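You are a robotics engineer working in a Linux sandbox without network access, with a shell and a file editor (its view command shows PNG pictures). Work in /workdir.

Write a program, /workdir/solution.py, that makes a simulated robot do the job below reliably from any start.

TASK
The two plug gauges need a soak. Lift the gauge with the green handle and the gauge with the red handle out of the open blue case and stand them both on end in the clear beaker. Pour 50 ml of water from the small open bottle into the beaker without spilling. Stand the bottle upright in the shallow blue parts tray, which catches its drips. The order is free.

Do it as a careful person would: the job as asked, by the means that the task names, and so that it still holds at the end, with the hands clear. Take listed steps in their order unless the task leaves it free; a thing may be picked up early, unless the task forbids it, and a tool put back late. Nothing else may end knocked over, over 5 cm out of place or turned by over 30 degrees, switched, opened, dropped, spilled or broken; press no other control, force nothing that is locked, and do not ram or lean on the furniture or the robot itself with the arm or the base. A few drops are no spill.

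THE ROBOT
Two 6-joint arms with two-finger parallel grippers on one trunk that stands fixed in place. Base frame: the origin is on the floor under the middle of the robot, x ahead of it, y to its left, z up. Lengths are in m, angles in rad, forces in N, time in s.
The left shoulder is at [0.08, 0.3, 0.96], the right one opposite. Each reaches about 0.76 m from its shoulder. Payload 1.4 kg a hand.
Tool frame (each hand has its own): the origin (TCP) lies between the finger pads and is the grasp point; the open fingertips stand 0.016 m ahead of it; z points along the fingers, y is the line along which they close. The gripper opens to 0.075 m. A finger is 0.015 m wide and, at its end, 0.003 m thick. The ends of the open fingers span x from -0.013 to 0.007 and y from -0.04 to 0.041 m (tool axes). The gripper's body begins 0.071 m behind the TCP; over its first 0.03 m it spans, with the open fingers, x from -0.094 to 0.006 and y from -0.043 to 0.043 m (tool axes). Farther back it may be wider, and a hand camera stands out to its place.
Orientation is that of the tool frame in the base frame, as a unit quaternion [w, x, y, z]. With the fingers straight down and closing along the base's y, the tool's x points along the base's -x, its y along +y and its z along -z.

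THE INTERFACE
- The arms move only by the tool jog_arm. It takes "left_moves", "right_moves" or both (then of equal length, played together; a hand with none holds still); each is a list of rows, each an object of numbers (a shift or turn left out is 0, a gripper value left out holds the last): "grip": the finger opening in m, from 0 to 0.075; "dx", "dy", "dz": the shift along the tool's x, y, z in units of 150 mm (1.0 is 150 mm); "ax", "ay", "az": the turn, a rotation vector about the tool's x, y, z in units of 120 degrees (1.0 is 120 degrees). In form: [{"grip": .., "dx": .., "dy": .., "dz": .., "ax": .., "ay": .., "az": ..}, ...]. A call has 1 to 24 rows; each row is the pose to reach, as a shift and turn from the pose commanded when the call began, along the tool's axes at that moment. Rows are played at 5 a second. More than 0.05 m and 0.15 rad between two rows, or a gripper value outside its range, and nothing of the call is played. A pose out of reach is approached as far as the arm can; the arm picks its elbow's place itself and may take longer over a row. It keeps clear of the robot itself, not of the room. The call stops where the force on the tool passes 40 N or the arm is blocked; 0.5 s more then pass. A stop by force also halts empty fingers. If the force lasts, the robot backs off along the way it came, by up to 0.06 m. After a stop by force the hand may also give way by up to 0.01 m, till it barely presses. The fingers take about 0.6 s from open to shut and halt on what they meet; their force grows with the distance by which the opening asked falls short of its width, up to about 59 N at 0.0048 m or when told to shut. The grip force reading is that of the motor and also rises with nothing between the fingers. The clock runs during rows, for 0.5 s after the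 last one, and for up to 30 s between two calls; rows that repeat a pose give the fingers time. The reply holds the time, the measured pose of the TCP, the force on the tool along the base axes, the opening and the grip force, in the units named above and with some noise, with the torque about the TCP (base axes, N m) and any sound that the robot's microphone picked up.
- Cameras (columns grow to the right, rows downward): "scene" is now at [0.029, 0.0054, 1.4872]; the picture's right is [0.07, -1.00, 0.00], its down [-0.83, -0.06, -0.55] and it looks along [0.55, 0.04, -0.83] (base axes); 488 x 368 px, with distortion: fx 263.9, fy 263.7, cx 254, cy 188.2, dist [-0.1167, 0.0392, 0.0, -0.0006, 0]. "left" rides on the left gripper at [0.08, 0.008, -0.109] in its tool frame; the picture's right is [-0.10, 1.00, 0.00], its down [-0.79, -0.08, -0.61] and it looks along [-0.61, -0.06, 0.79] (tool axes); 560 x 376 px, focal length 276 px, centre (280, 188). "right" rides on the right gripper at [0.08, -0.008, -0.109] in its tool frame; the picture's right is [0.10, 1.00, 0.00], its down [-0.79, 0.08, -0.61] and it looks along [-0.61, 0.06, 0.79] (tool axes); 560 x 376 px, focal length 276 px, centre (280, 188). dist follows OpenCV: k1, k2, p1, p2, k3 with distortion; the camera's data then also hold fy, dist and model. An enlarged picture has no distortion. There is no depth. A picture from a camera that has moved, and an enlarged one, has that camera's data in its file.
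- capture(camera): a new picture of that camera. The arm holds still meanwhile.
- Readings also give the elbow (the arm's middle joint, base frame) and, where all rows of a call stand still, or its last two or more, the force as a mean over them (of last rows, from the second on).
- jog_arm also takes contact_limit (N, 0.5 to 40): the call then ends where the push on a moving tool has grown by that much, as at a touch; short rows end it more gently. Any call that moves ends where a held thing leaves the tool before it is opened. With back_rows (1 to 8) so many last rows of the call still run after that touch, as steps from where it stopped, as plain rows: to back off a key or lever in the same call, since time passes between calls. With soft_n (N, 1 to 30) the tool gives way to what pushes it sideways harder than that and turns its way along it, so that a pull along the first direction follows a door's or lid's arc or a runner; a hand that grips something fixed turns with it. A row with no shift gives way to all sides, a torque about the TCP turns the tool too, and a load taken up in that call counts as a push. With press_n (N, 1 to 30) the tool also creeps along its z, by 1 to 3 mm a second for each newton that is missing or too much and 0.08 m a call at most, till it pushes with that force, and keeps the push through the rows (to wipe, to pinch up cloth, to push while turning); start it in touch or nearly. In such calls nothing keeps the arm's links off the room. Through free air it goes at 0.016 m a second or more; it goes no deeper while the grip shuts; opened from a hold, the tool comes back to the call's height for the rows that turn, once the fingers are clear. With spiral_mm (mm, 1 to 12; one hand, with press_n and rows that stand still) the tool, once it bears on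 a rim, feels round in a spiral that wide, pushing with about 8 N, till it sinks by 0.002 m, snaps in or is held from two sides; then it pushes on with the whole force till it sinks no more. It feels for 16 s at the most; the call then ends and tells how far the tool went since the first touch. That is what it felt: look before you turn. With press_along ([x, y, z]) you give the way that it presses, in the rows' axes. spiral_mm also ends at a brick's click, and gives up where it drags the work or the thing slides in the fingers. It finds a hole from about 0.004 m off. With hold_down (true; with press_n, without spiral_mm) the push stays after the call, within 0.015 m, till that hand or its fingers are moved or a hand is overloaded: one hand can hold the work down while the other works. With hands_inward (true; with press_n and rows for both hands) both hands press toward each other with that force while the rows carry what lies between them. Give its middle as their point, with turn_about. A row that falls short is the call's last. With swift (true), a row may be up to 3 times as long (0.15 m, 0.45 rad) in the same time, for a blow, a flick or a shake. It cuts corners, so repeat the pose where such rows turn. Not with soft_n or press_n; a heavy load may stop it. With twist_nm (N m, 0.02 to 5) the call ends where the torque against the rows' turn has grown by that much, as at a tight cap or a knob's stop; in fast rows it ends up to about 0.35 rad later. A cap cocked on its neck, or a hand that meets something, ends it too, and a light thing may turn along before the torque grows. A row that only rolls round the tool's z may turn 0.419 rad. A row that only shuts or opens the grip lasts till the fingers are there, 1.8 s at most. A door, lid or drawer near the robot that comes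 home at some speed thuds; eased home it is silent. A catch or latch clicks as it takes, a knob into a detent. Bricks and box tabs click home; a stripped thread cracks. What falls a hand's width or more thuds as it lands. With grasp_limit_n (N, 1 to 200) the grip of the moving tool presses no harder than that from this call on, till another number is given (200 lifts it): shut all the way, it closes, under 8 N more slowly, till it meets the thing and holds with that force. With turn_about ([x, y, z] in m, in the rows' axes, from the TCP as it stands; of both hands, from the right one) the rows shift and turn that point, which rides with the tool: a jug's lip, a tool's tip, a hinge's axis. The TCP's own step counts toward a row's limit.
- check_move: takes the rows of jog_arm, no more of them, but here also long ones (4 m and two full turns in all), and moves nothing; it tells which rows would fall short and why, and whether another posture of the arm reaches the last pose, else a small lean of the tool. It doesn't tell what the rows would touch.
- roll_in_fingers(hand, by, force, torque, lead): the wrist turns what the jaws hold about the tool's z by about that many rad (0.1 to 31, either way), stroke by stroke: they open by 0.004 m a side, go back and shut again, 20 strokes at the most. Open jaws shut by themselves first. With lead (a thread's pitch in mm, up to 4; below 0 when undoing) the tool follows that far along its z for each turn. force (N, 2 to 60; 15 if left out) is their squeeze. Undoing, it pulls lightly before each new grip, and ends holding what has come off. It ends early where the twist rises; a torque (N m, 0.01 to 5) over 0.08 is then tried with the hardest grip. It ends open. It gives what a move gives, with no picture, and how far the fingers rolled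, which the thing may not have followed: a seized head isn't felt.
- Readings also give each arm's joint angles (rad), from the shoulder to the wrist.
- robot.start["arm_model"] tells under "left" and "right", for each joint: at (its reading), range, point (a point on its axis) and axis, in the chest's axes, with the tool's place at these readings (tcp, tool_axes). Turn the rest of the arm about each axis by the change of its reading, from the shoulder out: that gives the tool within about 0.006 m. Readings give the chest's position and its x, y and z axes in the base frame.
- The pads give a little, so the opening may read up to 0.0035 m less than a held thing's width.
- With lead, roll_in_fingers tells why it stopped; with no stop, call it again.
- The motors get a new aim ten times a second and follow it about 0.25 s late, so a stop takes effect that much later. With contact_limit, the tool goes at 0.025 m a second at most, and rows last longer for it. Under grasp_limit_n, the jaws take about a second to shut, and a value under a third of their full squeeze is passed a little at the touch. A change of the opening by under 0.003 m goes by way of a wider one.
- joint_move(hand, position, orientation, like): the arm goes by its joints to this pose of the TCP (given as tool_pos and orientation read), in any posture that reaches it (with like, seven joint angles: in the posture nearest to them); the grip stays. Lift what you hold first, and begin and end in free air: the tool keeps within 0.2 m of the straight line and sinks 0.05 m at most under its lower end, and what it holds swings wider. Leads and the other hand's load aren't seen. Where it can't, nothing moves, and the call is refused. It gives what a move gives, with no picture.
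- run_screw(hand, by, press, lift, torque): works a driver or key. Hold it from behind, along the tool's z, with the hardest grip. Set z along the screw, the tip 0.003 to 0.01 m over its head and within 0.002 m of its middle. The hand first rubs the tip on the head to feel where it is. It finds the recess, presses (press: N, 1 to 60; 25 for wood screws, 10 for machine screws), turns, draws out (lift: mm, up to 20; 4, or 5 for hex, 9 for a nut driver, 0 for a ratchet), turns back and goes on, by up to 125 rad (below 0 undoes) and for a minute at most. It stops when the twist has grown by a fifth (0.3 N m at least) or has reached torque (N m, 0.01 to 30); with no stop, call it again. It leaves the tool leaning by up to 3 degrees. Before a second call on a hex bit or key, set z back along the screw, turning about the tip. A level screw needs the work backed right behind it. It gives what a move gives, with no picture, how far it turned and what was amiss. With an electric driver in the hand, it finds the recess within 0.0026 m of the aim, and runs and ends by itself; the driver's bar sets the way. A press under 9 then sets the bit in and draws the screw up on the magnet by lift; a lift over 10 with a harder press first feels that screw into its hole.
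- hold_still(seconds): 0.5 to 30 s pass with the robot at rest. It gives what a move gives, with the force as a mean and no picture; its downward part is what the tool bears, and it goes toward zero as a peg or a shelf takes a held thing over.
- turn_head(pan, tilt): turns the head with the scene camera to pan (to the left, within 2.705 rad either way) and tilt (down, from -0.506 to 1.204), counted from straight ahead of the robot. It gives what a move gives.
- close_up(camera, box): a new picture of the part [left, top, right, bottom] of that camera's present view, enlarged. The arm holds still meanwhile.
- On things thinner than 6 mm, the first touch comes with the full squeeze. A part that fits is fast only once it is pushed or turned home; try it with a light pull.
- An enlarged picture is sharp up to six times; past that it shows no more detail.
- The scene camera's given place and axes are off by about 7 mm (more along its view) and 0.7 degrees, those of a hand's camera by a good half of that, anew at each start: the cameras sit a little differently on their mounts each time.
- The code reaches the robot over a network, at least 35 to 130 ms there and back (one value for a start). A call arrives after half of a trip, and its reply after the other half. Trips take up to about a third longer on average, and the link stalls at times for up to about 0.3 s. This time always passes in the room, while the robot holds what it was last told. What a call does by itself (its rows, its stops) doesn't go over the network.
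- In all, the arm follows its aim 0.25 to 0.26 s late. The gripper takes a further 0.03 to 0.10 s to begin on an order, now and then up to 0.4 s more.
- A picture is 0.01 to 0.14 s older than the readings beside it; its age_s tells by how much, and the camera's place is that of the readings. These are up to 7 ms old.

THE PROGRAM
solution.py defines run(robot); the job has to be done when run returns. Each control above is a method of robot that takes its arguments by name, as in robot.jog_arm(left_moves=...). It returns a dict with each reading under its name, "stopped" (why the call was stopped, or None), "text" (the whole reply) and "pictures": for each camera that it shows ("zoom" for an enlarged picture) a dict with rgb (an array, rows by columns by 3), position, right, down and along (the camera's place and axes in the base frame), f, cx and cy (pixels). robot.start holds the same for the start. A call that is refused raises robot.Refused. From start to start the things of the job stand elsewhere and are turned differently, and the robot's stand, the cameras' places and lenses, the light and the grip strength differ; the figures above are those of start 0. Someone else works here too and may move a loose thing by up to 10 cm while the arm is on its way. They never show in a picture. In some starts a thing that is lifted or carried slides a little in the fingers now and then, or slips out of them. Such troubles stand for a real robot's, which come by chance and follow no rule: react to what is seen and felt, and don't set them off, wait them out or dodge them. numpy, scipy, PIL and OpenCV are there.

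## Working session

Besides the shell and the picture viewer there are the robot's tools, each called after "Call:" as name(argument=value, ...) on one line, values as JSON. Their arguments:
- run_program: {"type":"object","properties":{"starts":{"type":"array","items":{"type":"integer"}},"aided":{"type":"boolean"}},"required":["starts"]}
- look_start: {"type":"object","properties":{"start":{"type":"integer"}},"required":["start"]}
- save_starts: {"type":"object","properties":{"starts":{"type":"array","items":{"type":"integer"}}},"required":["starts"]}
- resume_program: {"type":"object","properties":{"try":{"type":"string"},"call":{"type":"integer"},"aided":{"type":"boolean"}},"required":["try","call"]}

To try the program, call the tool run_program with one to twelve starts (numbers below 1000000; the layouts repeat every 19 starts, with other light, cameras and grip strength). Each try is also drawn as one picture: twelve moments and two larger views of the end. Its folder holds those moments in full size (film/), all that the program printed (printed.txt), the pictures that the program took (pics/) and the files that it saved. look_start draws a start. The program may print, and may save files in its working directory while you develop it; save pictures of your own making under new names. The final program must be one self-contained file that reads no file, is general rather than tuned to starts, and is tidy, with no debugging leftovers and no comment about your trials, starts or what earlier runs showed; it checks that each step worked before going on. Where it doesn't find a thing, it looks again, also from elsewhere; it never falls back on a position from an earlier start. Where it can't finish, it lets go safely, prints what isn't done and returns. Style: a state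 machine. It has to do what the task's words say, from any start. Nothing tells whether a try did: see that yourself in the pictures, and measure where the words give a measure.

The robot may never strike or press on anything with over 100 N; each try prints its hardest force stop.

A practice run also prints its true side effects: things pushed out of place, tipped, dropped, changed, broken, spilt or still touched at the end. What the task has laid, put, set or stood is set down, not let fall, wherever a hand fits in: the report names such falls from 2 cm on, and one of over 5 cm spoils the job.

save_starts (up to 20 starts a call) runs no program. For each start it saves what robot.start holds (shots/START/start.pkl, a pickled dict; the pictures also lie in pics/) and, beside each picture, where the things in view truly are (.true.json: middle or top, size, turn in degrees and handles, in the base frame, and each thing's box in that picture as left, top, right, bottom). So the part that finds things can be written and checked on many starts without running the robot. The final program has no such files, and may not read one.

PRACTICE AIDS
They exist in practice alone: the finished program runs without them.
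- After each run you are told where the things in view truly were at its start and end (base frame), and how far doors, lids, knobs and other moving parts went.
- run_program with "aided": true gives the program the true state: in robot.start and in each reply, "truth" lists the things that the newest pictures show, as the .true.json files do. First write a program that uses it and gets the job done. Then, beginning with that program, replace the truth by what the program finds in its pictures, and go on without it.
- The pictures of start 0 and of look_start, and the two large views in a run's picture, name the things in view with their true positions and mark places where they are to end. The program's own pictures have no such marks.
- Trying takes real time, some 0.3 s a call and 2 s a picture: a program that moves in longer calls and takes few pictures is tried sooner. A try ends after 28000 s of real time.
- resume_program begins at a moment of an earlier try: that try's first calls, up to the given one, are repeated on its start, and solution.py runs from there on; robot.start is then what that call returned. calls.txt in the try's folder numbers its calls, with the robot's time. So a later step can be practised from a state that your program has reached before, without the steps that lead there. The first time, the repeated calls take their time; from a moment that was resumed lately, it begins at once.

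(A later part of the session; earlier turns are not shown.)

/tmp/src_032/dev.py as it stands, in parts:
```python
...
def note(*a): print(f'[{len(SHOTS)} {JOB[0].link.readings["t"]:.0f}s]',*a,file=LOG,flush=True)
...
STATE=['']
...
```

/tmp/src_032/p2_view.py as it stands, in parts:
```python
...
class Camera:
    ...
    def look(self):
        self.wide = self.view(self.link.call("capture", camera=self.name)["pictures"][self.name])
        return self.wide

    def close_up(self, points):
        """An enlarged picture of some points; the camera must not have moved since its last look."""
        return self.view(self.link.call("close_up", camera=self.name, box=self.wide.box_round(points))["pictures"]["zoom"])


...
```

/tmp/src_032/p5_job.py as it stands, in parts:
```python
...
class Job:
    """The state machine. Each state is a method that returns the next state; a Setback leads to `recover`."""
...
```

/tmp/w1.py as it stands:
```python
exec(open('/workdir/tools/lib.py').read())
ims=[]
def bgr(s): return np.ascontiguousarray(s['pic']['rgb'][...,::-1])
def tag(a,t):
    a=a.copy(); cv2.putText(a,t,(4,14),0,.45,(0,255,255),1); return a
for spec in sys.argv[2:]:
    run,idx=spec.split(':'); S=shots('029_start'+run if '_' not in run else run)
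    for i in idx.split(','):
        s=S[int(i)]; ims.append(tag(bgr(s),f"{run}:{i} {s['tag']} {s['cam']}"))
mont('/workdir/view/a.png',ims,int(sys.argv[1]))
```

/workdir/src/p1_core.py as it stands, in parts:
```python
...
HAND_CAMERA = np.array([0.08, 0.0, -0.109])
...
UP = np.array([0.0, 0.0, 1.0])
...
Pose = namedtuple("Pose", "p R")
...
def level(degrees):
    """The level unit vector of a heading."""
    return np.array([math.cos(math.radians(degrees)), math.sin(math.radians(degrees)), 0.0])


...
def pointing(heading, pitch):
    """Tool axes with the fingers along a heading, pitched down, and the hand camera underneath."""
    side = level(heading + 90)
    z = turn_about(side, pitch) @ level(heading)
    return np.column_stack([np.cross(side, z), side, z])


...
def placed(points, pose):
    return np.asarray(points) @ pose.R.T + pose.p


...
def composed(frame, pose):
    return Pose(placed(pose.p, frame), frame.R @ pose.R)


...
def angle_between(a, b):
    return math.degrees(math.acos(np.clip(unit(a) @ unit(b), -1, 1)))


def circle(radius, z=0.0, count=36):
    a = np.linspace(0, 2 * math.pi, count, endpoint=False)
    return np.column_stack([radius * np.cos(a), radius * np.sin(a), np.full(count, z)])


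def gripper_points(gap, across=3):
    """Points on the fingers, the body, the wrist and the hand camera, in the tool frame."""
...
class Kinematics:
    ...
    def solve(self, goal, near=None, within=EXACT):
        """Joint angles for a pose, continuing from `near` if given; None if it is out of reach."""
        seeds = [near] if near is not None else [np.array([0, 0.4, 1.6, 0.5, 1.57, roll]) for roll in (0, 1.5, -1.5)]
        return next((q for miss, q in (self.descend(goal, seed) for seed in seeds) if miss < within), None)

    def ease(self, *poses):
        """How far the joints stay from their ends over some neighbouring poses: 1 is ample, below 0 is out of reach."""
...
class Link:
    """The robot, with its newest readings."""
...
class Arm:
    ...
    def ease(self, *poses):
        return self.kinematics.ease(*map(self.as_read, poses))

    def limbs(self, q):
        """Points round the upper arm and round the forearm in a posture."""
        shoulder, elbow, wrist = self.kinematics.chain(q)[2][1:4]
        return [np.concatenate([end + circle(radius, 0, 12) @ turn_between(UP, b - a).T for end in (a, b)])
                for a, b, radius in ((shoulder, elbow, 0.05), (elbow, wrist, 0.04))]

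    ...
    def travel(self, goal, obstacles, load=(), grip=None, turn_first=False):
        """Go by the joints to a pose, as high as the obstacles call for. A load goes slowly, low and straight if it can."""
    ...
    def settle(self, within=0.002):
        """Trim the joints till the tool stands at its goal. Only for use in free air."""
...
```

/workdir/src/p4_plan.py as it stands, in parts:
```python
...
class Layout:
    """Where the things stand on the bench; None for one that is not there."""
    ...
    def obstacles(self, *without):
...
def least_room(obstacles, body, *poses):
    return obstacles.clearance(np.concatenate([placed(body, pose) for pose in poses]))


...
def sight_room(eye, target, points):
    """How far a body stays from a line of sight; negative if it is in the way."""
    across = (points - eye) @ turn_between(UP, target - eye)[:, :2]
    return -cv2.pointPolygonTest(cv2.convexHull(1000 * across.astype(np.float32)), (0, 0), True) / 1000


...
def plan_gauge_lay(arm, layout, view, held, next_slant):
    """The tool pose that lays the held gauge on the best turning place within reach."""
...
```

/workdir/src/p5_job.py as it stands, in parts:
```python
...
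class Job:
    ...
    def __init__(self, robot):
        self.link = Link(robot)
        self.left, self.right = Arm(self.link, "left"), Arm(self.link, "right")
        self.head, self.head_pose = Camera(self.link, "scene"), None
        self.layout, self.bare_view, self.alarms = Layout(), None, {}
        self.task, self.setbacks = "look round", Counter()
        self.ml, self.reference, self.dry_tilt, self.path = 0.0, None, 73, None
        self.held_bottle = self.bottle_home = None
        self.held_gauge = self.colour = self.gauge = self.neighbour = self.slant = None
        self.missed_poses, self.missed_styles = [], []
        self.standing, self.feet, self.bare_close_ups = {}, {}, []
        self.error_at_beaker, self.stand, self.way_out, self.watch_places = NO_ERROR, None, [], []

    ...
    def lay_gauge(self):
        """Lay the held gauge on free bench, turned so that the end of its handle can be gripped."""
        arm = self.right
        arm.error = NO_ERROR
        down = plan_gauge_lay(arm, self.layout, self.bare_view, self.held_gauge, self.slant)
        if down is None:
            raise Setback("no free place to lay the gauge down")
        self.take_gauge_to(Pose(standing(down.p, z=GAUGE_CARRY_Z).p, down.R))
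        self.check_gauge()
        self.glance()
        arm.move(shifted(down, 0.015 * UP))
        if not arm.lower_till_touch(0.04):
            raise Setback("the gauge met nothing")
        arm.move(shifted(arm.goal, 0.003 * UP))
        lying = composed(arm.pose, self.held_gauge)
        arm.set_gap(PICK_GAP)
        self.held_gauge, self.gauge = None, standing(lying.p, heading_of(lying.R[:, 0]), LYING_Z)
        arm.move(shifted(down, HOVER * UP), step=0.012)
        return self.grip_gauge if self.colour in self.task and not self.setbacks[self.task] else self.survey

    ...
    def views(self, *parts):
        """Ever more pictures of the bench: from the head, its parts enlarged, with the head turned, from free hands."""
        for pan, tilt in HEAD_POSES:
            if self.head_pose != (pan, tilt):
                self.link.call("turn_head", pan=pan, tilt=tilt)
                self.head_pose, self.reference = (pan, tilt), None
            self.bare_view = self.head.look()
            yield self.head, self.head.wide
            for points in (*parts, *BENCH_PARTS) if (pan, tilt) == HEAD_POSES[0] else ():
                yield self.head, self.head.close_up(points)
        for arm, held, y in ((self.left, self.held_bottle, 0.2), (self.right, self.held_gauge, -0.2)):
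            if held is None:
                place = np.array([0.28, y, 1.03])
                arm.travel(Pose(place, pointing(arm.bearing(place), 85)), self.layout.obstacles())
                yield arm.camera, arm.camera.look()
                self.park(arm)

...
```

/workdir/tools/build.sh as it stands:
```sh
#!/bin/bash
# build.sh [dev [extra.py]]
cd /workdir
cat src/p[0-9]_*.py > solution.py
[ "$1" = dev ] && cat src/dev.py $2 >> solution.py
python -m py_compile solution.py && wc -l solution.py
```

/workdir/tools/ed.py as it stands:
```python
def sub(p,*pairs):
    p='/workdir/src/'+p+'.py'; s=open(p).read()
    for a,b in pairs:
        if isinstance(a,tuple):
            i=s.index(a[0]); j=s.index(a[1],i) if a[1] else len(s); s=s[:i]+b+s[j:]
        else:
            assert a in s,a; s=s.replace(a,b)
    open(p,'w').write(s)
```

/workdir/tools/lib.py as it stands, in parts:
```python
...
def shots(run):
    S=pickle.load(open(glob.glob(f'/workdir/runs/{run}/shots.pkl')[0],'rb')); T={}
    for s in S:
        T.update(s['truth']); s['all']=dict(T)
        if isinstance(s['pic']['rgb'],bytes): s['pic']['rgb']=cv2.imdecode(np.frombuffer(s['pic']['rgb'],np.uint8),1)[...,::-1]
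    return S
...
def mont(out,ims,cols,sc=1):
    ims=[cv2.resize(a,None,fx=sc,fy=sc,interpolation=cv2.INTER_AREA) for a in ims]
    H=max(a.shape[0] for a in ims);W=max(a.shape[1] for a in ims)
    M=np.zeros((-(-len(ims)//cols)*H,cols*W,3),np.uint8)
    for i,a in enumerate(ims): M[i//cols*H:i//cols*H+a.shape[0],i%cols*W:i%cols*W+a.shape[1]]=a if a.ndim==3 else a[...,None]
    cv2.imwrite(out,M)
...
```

```bash
cd /workdir && cat > /tmp/e3.py <<'E'
exec(open('/workdir/tools/ed.py').read())
sub('p5_job',("self.layout, self.bare_view, self.alarms = Layout(), None, {}","self.layout, self.bare_view, self.bench_view, self.alarms = Layout(), None, None, {}"),
("plan_gauge_lay(arm, self.layout, self.bare_view,","plan_gauge_lay(arm, self.layout, self.bench_view,"),
("""            self.bare_view = self.head.look()
""","""            self.bare_view = self.head.look()
            if self.held_gauge is None:  # a hand that holds a gauge waits over the bench and hides it
                self.bench_view = self.bare_view
"""))
E
python /tmp/e3.py; for k in 53 58; do grep -B9 -A6 SETBACK runs/032_start$k/log.txt | cut -c1-200; echo; done; for k in 57 64; do grep "find_standing" runs/032_start$k/log.txt | cut -c1-200; done; cat /tmp/v12.py
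```

```text
[92 258s] == aim_gauge stand the red gauge
[93 258s] fit_held_gauge [-1.   0.  -0.4] 0.1deg 0.62 end [-3.3 -0.7  8. ] slant 34 est-true [-3.3  3.3 -2.5] lean 12 true tilt 102 z [1.002, 1.085] at [3.5 2.1]
[96 258s] cross_sights shares [np.float64(0.52), np.float64(0.84)] discord 2.0 lean [ 5.1 12.4]
[96 258s] sight_gauge 68/20 by 6.0 error [ 0.4 -1.6  5. ] [ 1.1 -1.6 -0.3] est-true [-2.7  2.3  2. ]
[96 258s] plan_gauge_stand 69/34 /34 /22 score 17.6 room 6.5 [] foot [16.   0.3 12. ] lean 0
[96 258s] == stand_gauge stand the red gauge
[96 264s] creep off [-1.   0.3  0.5] lag [-3.1 -2.5 -1.6] elbow 0.87
[99 264s] cross_sights shares [np.float64(0.94), np.float64(0.92)] discord 0.3 lean [-0.9  0.8]
[99 264s] sight_gauge 69/34 by 8.2 error [ 4.5 -4.8 -1.9] [ 2.  -1.5 -0.3] est-true [ 0.6  0.6 -1.4]
[99 264s] SETBACK the gauge is not where it should be
[99 264s] == recover stand the red gauge
[99 269s] == survey look round
[103 281s] inspect_beaker ml 48.0 case [ 0.483 -0.209] tray [0.402 0.263] bottle [0.397 0.288] beaker [0.538 0.008]
[103 281s] == post_watch stand the red gauge
[103 281s] plan_watch -72/50
[107 292s] fit_near_rim 0.65 el 19 rim off [-2.2 10.6  4.6]

[107 311s] fit_standing_bottle [0.4203 0.2121] 0.47
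[108 311s] find_standing_gauge red foot [8.6 8.3 4. ] top [ 8.6  8.3 84. ] lean 0 est-true [-0.1 -0.7 -0. ] true tilt 90 z [0.884, 0.964] at [8.7 9. ]
[108 311s] inspect_beaker ml 48.9 case [ 0.512 -0.14 ] tray [0.422 0.203] bottle [0.42  0.212] beaker [0.445 0.067]
[108 311s] == seek_gauge stand the green gauge
[110 311s] find_resting_gauge green in case [21.1 12.4  9.7] -89 pitch 0 est-true [ 5.6  7.1 -0.3]
[110 311s] plan_slant 34
[110 311s] == grip_gauge stand the green gauge
[110 311s] plan_pick (0.005, 0, 9, -1, 0) (0.053, 0.035, 0.029)
[112 330s] fit_near_gauge None None
[112 330s] SETBACK the gauge is not where it was
[112 330s] == recover stand the green gauge
[112 331s] == survey look round
[115 336s] fit_standing_bottle [0.4203 0.2122] 0.51
[116 336s] find_standing_gauge red foot [8.6 8.3 4. ] top [ 8.6  8.3 84. ] lean 0 est-true [-0.1 -0.7 -0. ] true tilt 90 z [0.884, 0.964] at [8.7 9. ]
[116 336s] inspect_beaker ml 48.9 case [ 0.512 -0.14 ] tray [0.422 0.203] bottle [0.42  0.212] beaker [0.445 0.067]
[116 336s] == seek_gauge stand the green gauge

[104 291s] find_standing_gauge red foot [ 5.  13.1  4. ] top [ 5.  13.1 84. ] lean 0 est-true [ 2.3  0.  -0. ] true tilt 90 z [0.884, 0.964] at [ 2.7 13. ]
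[148 429s] find_standing_gauge red foot [ 7.6 16.3  4. ] top [ 7.6 16.3 84. ] lean 0 est-true [ 4.9  3.3 -0. ] true tilt 90 z [0.884, 0.964] at [ 2.7 13. ]
[148 429s] find_standing_gauge green foot [-7.9 -0.9  4. ] top [-7.9 -0.9 84. ] lean 0 est-true [ 1.3  1.  -0. ] true tilt 90 z [0.884, 0.964] at [-9.3 -2. ]
[123 338s] find_standing_gauge red foot [13.5  3.7  4. ] top [13.5  3.7 84. ] lean 0 est-true [-1.5 -0.5 -0. ] true tilt 90 z [0.884, 0.964] at [15.   4.2]
[156 461s] find_standing_gauge red foot [15.9  1.9  4. ] top [15.9  1.9 84. ] lean 0 est-true [-0.1 -2.4 -0. ] true tilt 90 z [0.884, 0.964] at [16.   4.3]
[156 461s] find_standing_gauge green foot [-9.  10.7  4. ] top [-9.  10.7 84. ] lean 0 est-true [ 3.  -2.6 -0. ] true tilt 90 z [0.884, 0.964] at [-12.   13.3]
exec(open('/workdir/tools/lib.py').read())
ims=[]
for run in sys.argv[1:]:
    S=shots(run)
    side=[s for s in S if s['tag']=='side' and s['zoom']]
    a=np.ascontiguousarray(side[0]['pic']['rgb'][::-1,::-1,::-1][:,90:470]) if side else np.zeros((376,380,3),np.uint8)
    cv2.putText(a,f'{run[4:]} {S[-1]["ml"]:.1f}',(5,20),0,.6,(0,0,255),2); ims.append(a)
mont('/workdir/view/a.png',ims,4,1)
```

```bash
cd /workdir && python /tmp/v12.py $(cd runs; ls -d 032_start*)
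```

```text
(no output)
```

View /workdir/view/a.png

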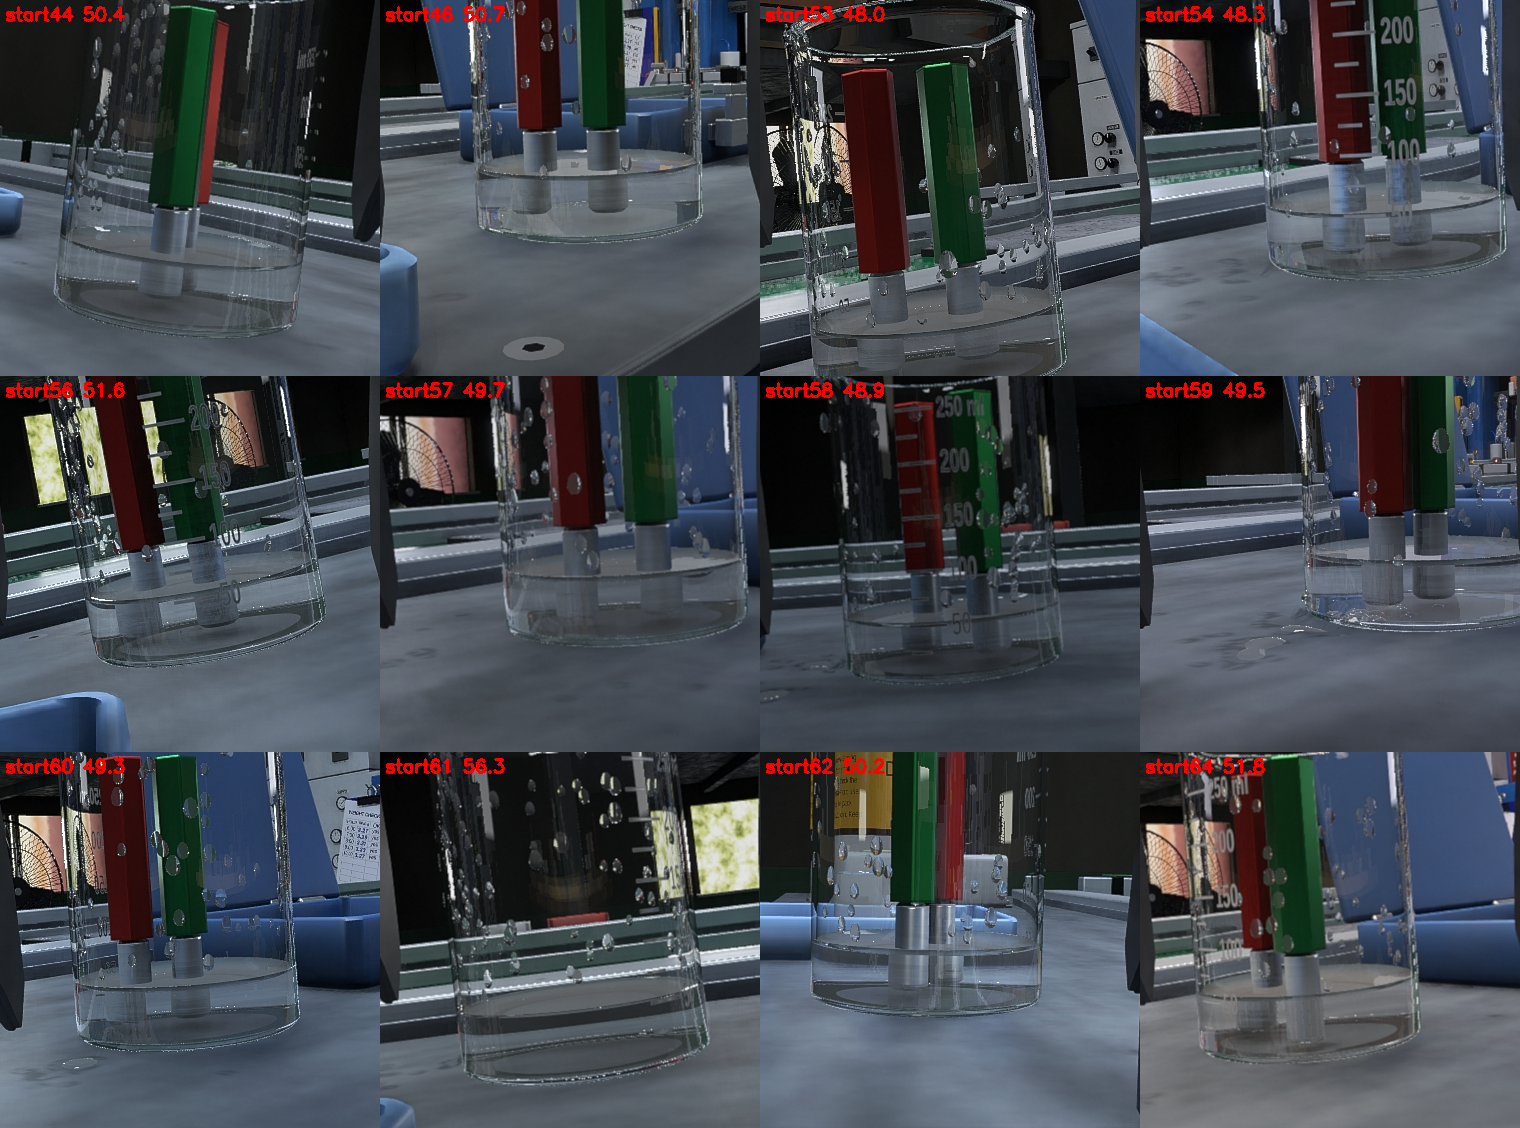

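```bash
cd /workdir && cat > /tmp/a8.py <<'E'
exec(open('/workdir/tools/lib.py').read())
ims=[]
for run in sys.argv[1:]:
    S=shots(run)
    i=max(i for i,x in enumerate(S) if x['tag']=='pour'); j=[k for k in range(i,len(S)) if S[k]['tag']=='survey' and S[k]['zoom']]
    j=j[1] if len(j)>1 and j[1]==j[0]+1 else j[0]
    a=np.ascontiguousarray(S[j]['pic']['rgb'][...,::-1]).copy()
    lip=[x for x in S if x['tag']=='pour' and x['cam']=='left'][-1]
    T=lip['all']; 
    cv2.putText(a,run,(4,14),0,.5,(0,255,255),1); ims.append(a)
mont('/workdir/view/a.png',ims,4,1)
E
python /tmp/a8.py $(cd runs; ls -d 032_start*)
```

```text
(no output)
```

View /workdir/view/a.png

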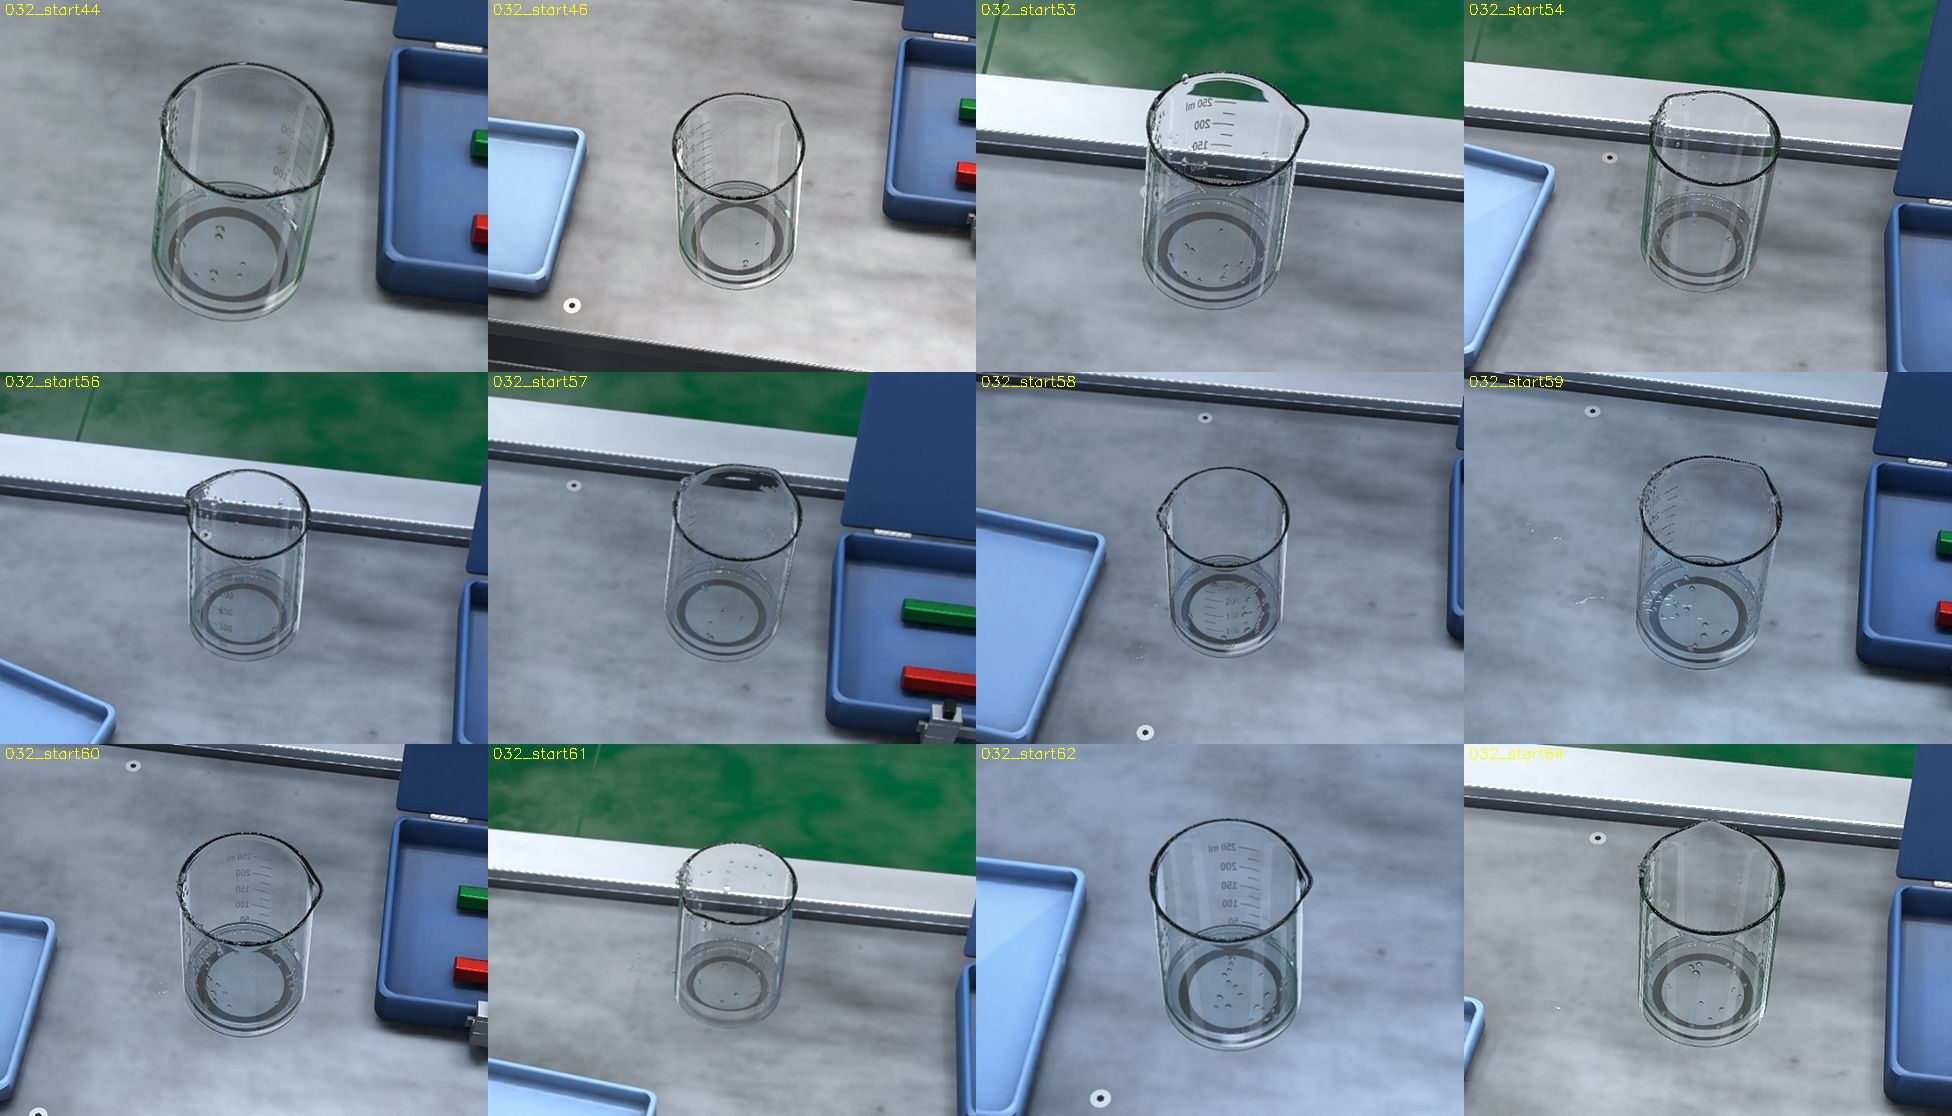

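```bash
cd /workdir && cat > /tmp/a9.py <<'E'
exec(open('/workdir/tools/lib.py').read())
ims=[]
for run in sys.argv[1:]:
    S=shots(run)
    P=[(i,x) for i,x in enumerate(S) if x['tag']=='pour' and x['cam']=='left']
    for i,x in P[-6:][::2]:
        a=np.ascontiguousarray(x['pic']['rgb'][...,::-1]).copy()
        cv2.putText(a,f'{run} {i} ml {x["ml"]:.0f}',(4,14),0,.5,(0,255,255),1); ims.append(a)
mont('/workdir/view/a.png',ims,3,1)
E
python /tmp/a9.py 032_start59 032_start64 032_start62; ls runs/032_start59/film
```

```text
00_0s.png
01_31s.png
02_57s.png
03_95s.png
04_136s.png
05_165s.png
06_224s.png
07_286s.png
08_342s.png
09_396s.png
10_415s.png
11_458s.png
```

View /workdir/view/a.png

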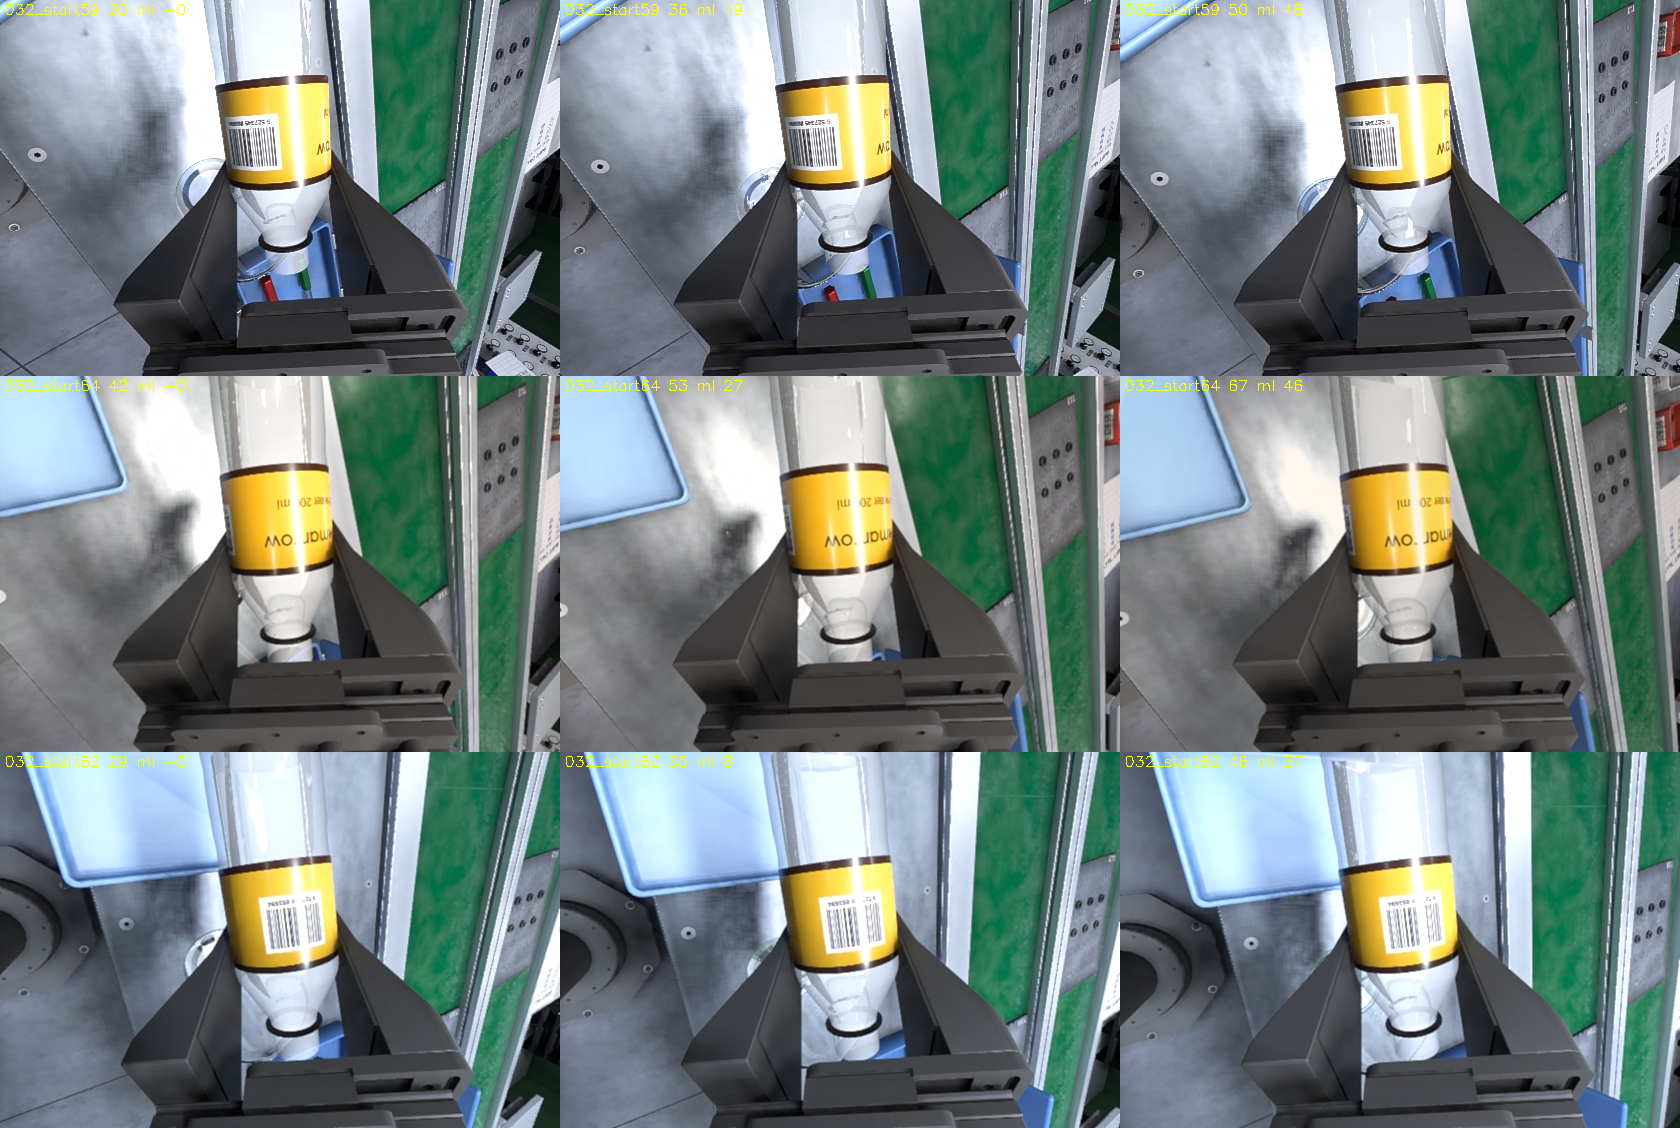

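```bash
cd /workdir && cat > src/x_stream.py <<'E'
_tip=Job.tip_bottle
def tip(self):
    b=self.layout.beaker; arm=self.right; opts=[]
    for h in range(10,51,5):
        R=pointing(h,38); pose=Pose(b.p+0.10*UP-0.27*level(h)-R@HAND_CAMERA,R)
        if least_room(self.layout.obstacles(),gripper_points(.075),pose)>0.02 and arm.ease(pose)>0.1: opts.append((h,pose))
    h,pose=opts[0]; note('observer',h)
    arm.travel(pose,self.layout.obstacles(),grip=.075); arm.settle(); arm.camera.look()
    self.bare_view=self.head.look()
    return _tip(self)
Job.tip_bottle=tip
_wait=Link.wait
def wait(self,seconds):
    j=JOB[0]
    if STATE[0]=='pour' and seconds==2.5 and angle_between(composed(j.left.pose,j.held_bottle).R[:,2],UP)>82:
        STATE[0]='stream'
        for k in range(3):
            j.right.camera.close_up(placed(np.r_[circle(.06,.05),circle(.06,.16)],j.layout.beaker)); _wait(self,.5)
        STATE[0]='pour'; return
    _wait(self,seconds)
Link.wait=wait
Job.stand_bottle=lambda self:None
E
tools/build.sh dev src/x_stream.py
```

```text
2163 solution.py
```

Call:
run_program(starts=[59,64], aided=true)

```text
start 59: the program ran to its end; ended at 641 s after 343 calls; force stops 0; side effects: water bottle is still touched; picture: runs/033_start59/film.png
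truly, at the start (base frame, m): green plug gauge middle [0.541, -0.15, 0.89], turned 180.0 degrees; sample beaker middle [0.474, 0.017, 0.927], turned 145.0 degrees; red plug gauge middle [0.491, -0.15, 0.89], turned 180.0 degrees; small water bottle middle [0.596, 0.241, 0.95], turned -150.0 degrees; parts tray top [0.437, 0.249, 0.884], turned 21.0 degrees; blue parts tray middle [0.437, 0.249, 0.889], turned 21.0 degrees; water bottle cap middle [0.45, 0.45, 0.887], turned -180.0 degrees; gauge case catch middle [0.449, -0.128, 0.905], slid to 0.022 (shut 0.0, open 0.022); blue gauge case middle [0.519, -0.15, 0.894], turned -180.0 degrees; gauge case lid middle [0.606, -0.151, 0.971], turned to 105.0 degrees (shut 0.0, open 105.0); belt speed dial middle [0.545, 0.59, 0.946], turned to 0.0 degrees (shut -90.0, open 90.0)
truly, at the end (base frame, m): green plug gauge middle [0.541, -0.15, 0.89], turned 180.0 degrees; sample beaker middle [0.474, 0.017, 0.927], turned 145.0 degrees; red plug gauge middle [0.491, -0.15, 0.89], turned 180.0 degrees; small water bottle middle [0.42, 0.349, 1.071], turned 173.0 degrees; parts tray top [0.437, 0.249, 0.884], turned 21.0 degrees; water bottle cap middle [0.45, 0.45, 0.887], turned -180.0 degrees; blue parts tray middle [0.437, 0.249, 0.889], turned 21.0 degrees; gauge case catch middle [0.449, -0.128, 0.905], slid to 0.022 (shut 0.0, open 0.022)
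truly, parts that move: gauge case catch slides from 0 (shut) to 22 (open) mm: 22 at the start, 22 to 22 on the way, 22 at the end; gauge case lid turns from 0 (shut) to 105 (open) degrees: 105 at the start, 105 to 105 on the way, 105 at the end; belt speed dial turns from -90 (shut) to 90 (open) degrees: 0 at the start, 0 to 0 on the way, 0 at the end; belt emergency stop slides from 0 (shut) to 8 (open) mm: 0 at the start, 0 to 0 on the way, 0 at the end; right lane switch turns from -45 (shut) to 45 (open) degrees: 0 at the start, 0 to 0 on the way, 0 at the end
Setback in 'pour': the beaker's foot does not show where it was
Setback in 'pour': the beaker's foot does not show where it was
Setback in 'pour': the beaker's foot does not show where it was
Setback in 'pour': the beaker's foot does not show where it was
Setback in 'pour': the beaker's foot does not show where it was
Setback in 'pour': the beaker's foot does not show where it was
Setback in 'pour': the beaker's foot does not show where it was
Setback in 'pour': the beaker's foot does not show where it was
Setback in 'pour': the beaker's foot does not show where it was
Setback in 'pour': the beaker's foot does not show where it was
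Setback in 'pour': the beaker's foot does not show where it was
Setback in 'pour': the beaker's foot does not show where it was

start 64: the program ran to its end; ended at 622 s after 351 calls; force stops 0; side effects: water bottle is still touched; picture: runs/033_start64/film.png
truly, at the start (base frame, m): green plug gauge middle [0.541, -0.15, 0.89], turned 180.0 degrees; sample beaker middle [0.514, 0.028, 0.927], turned -173.0 degrees; red plug gauge middle [0.491, -0.15, 0.89], turned 180.0 degrees; small water bottle middle [0.608, 0.267, 0.95], turned -166.0 degrees; parts tray top [0.435, 0.218, 0.884], turned 84.0 degrees; blue parts tray middle [0.435, 0.218, 0.889], turned 84.0 degrees; water bottle cap middle [0.45, 0.45, 0.887], turned -180.0 degrees; gauge case catch middle [0.449, -0.128, 0.905], slid to 0.022 (shut 0.0, open 0.022); blue gauge case middle [0.519, -0.15, 0.894], turned -180.0 degrees; belt emergency stop middle [0.455, 0.59, 0.961], slid to 0.0 (shut 0.0, open 0.008); gauge case lid middle [0.606, -0.151, 0.971], turned to 105.0 degrees (shut 0.0, open 105.0); belt speed dial middle [0.545, 0.59, 0.946], turned to 0.0 degrees (shut -90.0, open 90.0)
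truly, at the end (base frame, m): green plug gauge middle [0.541, -0.15, 0.89], turned 180.0 degrees; sample beaker middle [0.514, 0.028, 0.927], turned -173.0 degrees; red plug gauge middle [0.491, -0.15, 0.89], turned 180.0 degrees; small water bottle middle [0.444, 0.359, 1.077], turned -135.0 degrees; parts tray top [0.435, 0.218, 0.884], turned 84.0 degrees; water bottle cap middle [0.45, 0.45, 0.887], turned -180.0 degrees; blue parts tray middle [0.435, 0.218, 0.889], turned 84.0 degrees; gauge case catch middle [0.449, -0.128, 0.905], slid to 0.022 (shut 0.0, open 0.022)
truly, parts that move: gauge case catch slides from 0 (shut) to 22 (open) mm: 22 at the start, 22 to 22 on the way, 22 at the end; belt emergency stop slides from 0 (shut) to 8 (open) mm: 0 at the start, 0 to 0 on the way, 0 at the end; gauge case lid turns from 0 (shut) to 105 (open) degrees: 105 at the start, 105 to 105 on the way, 105 at the end; belt speed dial turns from -90 (shut) to 90 (open) degrees: 0 at the start, 0 to 0 on the way, 0 at the end; right lane switch turns from -45 (shut) to 45 (open) degrees: 0 at the start, 0 to 0 on the way, 0 at the end; left lane switch turns from -45 (shut) to 45 (open) degrees: 0 at the start, 0 to 0 on the way, 0 at the end
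Setback in 'pour': the beaker's foot does not show where it was
Setback in 'pour': the beaker's foot does not show where it was
Setback in 'pour': the beaker's foot does not show where it was
Setback in 'pour': the beaker's foot does not show where it was
Setback in 'pour': the beaker's foot does not show where it was
Setback in 'pour': the beaker's foot does not show where it was
Setback in 'pour': the beaker's foot does not show where it was
Setback in 'pour': the beaker's foot does not show where it was
Setback in 'pour': the beaker's foot does not show where it was
Setback in 'pour': the beaker's foot does not show where it was
Setback in 'pour': the beaker's foot does not show where it was
Setback in 'pour': the beaker's foot does not show where it was
```

```bash
cd /workdir && grep -B6 -m1 SETBACK runs/033_start59/log.txt | cut -c1-160;  python - <<'E'
exec(open('/workdir/tools/lib.py').read())
S=shots('033_start59'); print([(i,s['tag'],s['cam']) for i,s in enumerate(S[:26])])
E
python /tmp/w1.py 3 033_start59:12,13,14,18,19,20
```

```text
[17 60s] fit_held_bottle [ 0.1  1.  -0.7] 0.0deg 0.78 est-true [-20.  -10.8   8.3] tilt 1.2 true tilt 6 z [0.991, 1.136] at [ 23.6 105.9]
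[19 65s] fit_near_foot 0.83 el 52
[19 65s] learn_error [22.4 11.7 -9.7] [2.  3.7 0. ] scene off [19.2  6.5  0. ]
[20 65s] fit_held_bottle [ 1.8  2.1 -2.5] 0.0deg 0.80 est-true [ 4.6 -2.6  2.6] tilt 55.2 true tilt 54 z [0.944, 1.075] at [46.6 92.9]
[21 70s] == pour pour
[22 70s] fit_foot_ring [ 5.3 -0.8] 0.00 ml before 0.0 tilt 72.8
[22 70s] SETBACK the beaker's foot does not show where it was
[(0, 'get_ready', 'left'), (1, 'get_ready', 'left'), (2, 'get_ready', 'right'), (3, 'get_ready', 'right'), (4, 'survey', 'scene'), (5, 'survey', 'scene'), (6, 'survey', 'scene'), (7, 'survey', 'scene'), (8, 'grip_bottle', 'scene'), (9, 'grip_bottle', 'left'), (10, 'grip_bottle', 'left'), (11, 'grip_bottle', 'left'), (12, 'grip_bottle', 'left'), (13, 'grip_bottle', 'right'), (14, 'grip_bottle', 'scene'), (15, 'tip_bottle', 'scene'), (16, 'tip_bottle', 'left'), (17, 'tip_bottle', 'left'), (18, 'tip_bottle', 'left'), (19, 'tip_bottle', 'left'), (20, 'tip_bottle', 'scene'), (21, 'pour', 'scene'), (22, 'survey', 'scene'), (23, 'survey', 'scene'), (24, 'survey', 'scene'), (25, 'survey', 'right')]
```

View /workdir/view/a.png

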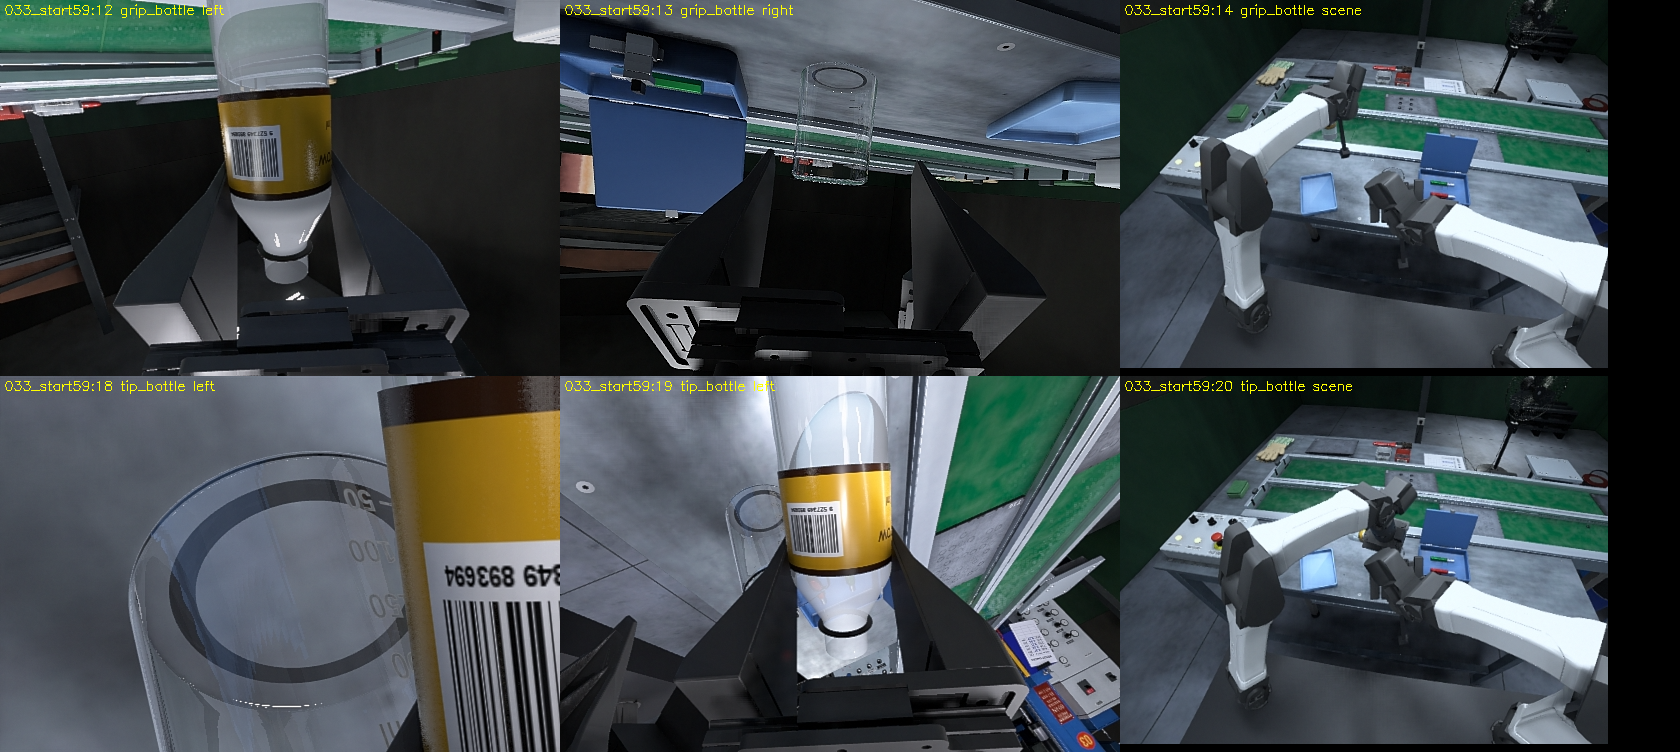

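```bash
cd /workdir && python - <<'E'
p='/workdir/src/x_stream.py'; s=open(p).read()
a=s.index('    for h in range'); b=s.index('    h,pose=opts[0]')
s=s[:a]+'''    for h in range(10,71,5):
        R=pointing(h,42); pose=Pose(b.p+0.115*UP-0.32*level(h)-R@HAND_CAMERA,R)
        q=arm.kinematics.solve(pose)
        if q is None: continue
        sight=min(sight_room(self.eye,b.p,part) for part in (*arm.limbs(q),placed(gripper_points(.075),pose)))
        if least_room(self.layout.obstacles(),gripper_points(.075),pose)>0.02 and sight>0.045: opts.append((h,pose))
'''+s[b:]+'MOST_SETBACKS=2\n'
open(p,'w').write(s)
E
tools/build.sh dev src/x_stream.py
```

```text
2167 solution.py
```

Call:
run_program(starts=[59,64], aided=true)

```text
start 59: the program ran to its end; ended at 165 s after 161 calls; force stops 0; side effects: water bottle is still touched; picture: runs/034_start59/film.png
truly, at the start (base frame, m): green plug gauge middle [0.541, -0.15, 0.89], turned 180.0 degrees; sample beaker middle [0.474, 0.017, 0.927], turned 145.0 degrees; red plug gauge middle [0.491, -0.15, 0.89], turned 180.0 degrees; small water bottle middle [0.596, 0.241, 0.95], turned -150.0 degrees; parts tray top [0.437, 0.249, 0.884], turned 21.0 degrees; blue parts tray middle [0.437, 0.249, 0.889], turned 21.0 degrees; water bottle cap middle [0.45, 0.45, 0.887], turned -180.0 degrees; gauge case catch middle [0.449, -0.128, 0.905], slid to 0.022 (shut 0.0, open 0.022); blue gauge case middle [0.519, -0.15, 0.894], turned -180.0 degrees; gauge case lid middle [0.606, -0.151, 0.971], turned to 105.0 degrees (shut 0.0, open 105.0); belt speed dial middle [0.545, 0.59, 0.946], turned to 0.0 degrees (shut -90.0, open 90.0)
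truly, at the end (base frame, m): green plug gauge middle [0.541, -0.15, 0.89], turned 180.0 degrees; sample beaker middle [0.474, 0.017, 0.927], turned 145.0 degrees; red plug gauge middle [0.491, -0.15, 0.89], turned 180.0 degrees; small water bottle middle [0.419, 0.345, 1.07], turned 173.0 degrees; parts tray top [0.437, 0.249, 0.884], turned 21.0 degrees; blue parts tray middle [0.437, 0.249, 0.889], turned 21.0 degrees; water bottle cap middle [0.45, 0.45, 0.887], turned -180.0 degrees; gauge case catch middle [0.449, -0.128, 0.905], slid to 0.022 (shut 0.0, open 0.022)
truly, parts that move: gauge case catch slides from 0 (shut) to 22 (open) mm: 22 at the start, 22 to 22 on the way, 22 at the end; gauge case lid turns from 0 (shut) to 105 (open) degrees: 105 at the start, 105 to 105 on the way, 105 at the end; belt speed dial turns from -90 (shut) to 90 (open) degrees: 0 at the start, 0 to 0 on the way, 0 at the end; belt emergency stop slides from 0 (shut) to 8 (open) mm: 0 at the start, 0 to 0 on the way, 0 at the end; right lane switch turns from -45 (shut) to 45 (open) degrees: 0 at the start, 0 to 0 on the way, 0 at the end

start 64: the program ran to its end; ended at 192 s after 191 calls; force stops 0; side effects: water bottle is still touched; picture: runs/034_start64/film.png
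truly, at the start (base frame, m): green plug gauge middle [0.541, -0.15, 0.89], turned 180.0 degrees; sample beaker middle [0.514, 0.028, 0.927], turned -173.0 degrees; red plug gauge middle [0.491, -0.15, 0.89], turned 180.0 degrees; small water bottle middle [0.608, 0.267, 0.95], turned -166.0 degrees; parts tray top [0.435, 0.218, 0.884], turned 84.0 degrees; blue parts tray middle [0.435, 0.218, 0.889], turned 84.0 degrees; water bottle cap middle [0.45, 0.45, 0.887], turned -180.0 degrees; gauge case catch middle [0.449, -0.128, 0.905], slid to 0.022 (shut 0.0, open 0.022); blue gauge case middle [0.519, -0.15, 0.894], turned -180.0 degrees; belt emergency stop middle [0.455, 0.59, 0.961], slid to 0.0 (shut 0.0, open 0.008); gauge case lid middle [0.606, -0.151, 0.971], turned to 105.0 degrees (shut 0.0, open 105.0); belt speed dial middle [0.545, 0.59, 0.946], turned to 0.0 degrees (shut -90.0, open 90.0)
truly, at the end (base frame, m): green plug gauge middle [0.541, -0.15, 0.89], turned 180.0 degrees; sample beaker middle [0.514, 0.028, 0.927], turned -173.0 degrees; red plug gauge middle [0.491, -0.15, 0.89], turned 180.0 degrees; small water bottle middle [0.447, 0.361, 1.08], turned -135.0 degrees; parts tray top [0.435, 0.218, 0.884], turned 84.0 degrees; water bottle cap middle [0.45, 0.45, 0.887], turned -180.0 degrees; blue parts tray middle [0.435, 0.218, 0.889], turned 84.0 degrees; gauge case catch middle [0.449, -0.128, 0.905], slid to 0.022 (shut 0.0, open 0.022)
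truly, parts that move: gauge case catch slides from 0 (shut) to 22 (open) mm: 22 at the start, 22 to 22 on the way, 22 at the end; belt emergency stop slides from 0 (shut) to 8 (open) mm: 0 at the start, 0 to 0 on the way, 0 at the end; gauge case lid turns from 0 (shut) to 105 (open) degrees: 105 at the start, 105 to 105 on the way, 105 at the end; belt speed dial turns from -90 (shut) to 90 (open) degrees: 0 at the start, 0 to 0 on the way, 0 at the end; right lane switch turns from -45 (shut) to 45 (open) degrees: 0 at the start, 0 to 0 on the way, 0 at the end; left lane switch turns from -45 (shut) to 45 (open) degrees: 0 at the start, 0 to 0 on the way, 0 at the end
Setback in 'pour': the bottle slipped in the fingers
```

```bash
cd /workdir && cat > /tmp/a10.py <<'E'
exec(open('/workdir/tools/lib.py').read())
ims=[]
for run in sys.argv[1:]:
    S=shots(run)
    P=[(i,x) for i,x in enumerate(S) if x['tag']=='stream']
    n=next(k for k,(i,x) in enumerate(P) if x['ml']>1.5)
    for i,x in P[max(n-3,0):n+9]:
        a=np.ascontiguousarray(x['pic']['rgb'][::-1,::-1,::-1][:,120:440]).astype(np.float32); a=(255*(a/255)**.7).astype(np.uint8)
        cv2.putText(a,f'{run[4:]} {i} ml {x["ml"]:.0f}',(4,14),0,.5,(0,255,255),1); ims.append(a)
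mont('/workdir/view/a.png',ims,6,1)
E
python /tmp/a10.py 034_start59 034_start64
```

```text
(no output)
```

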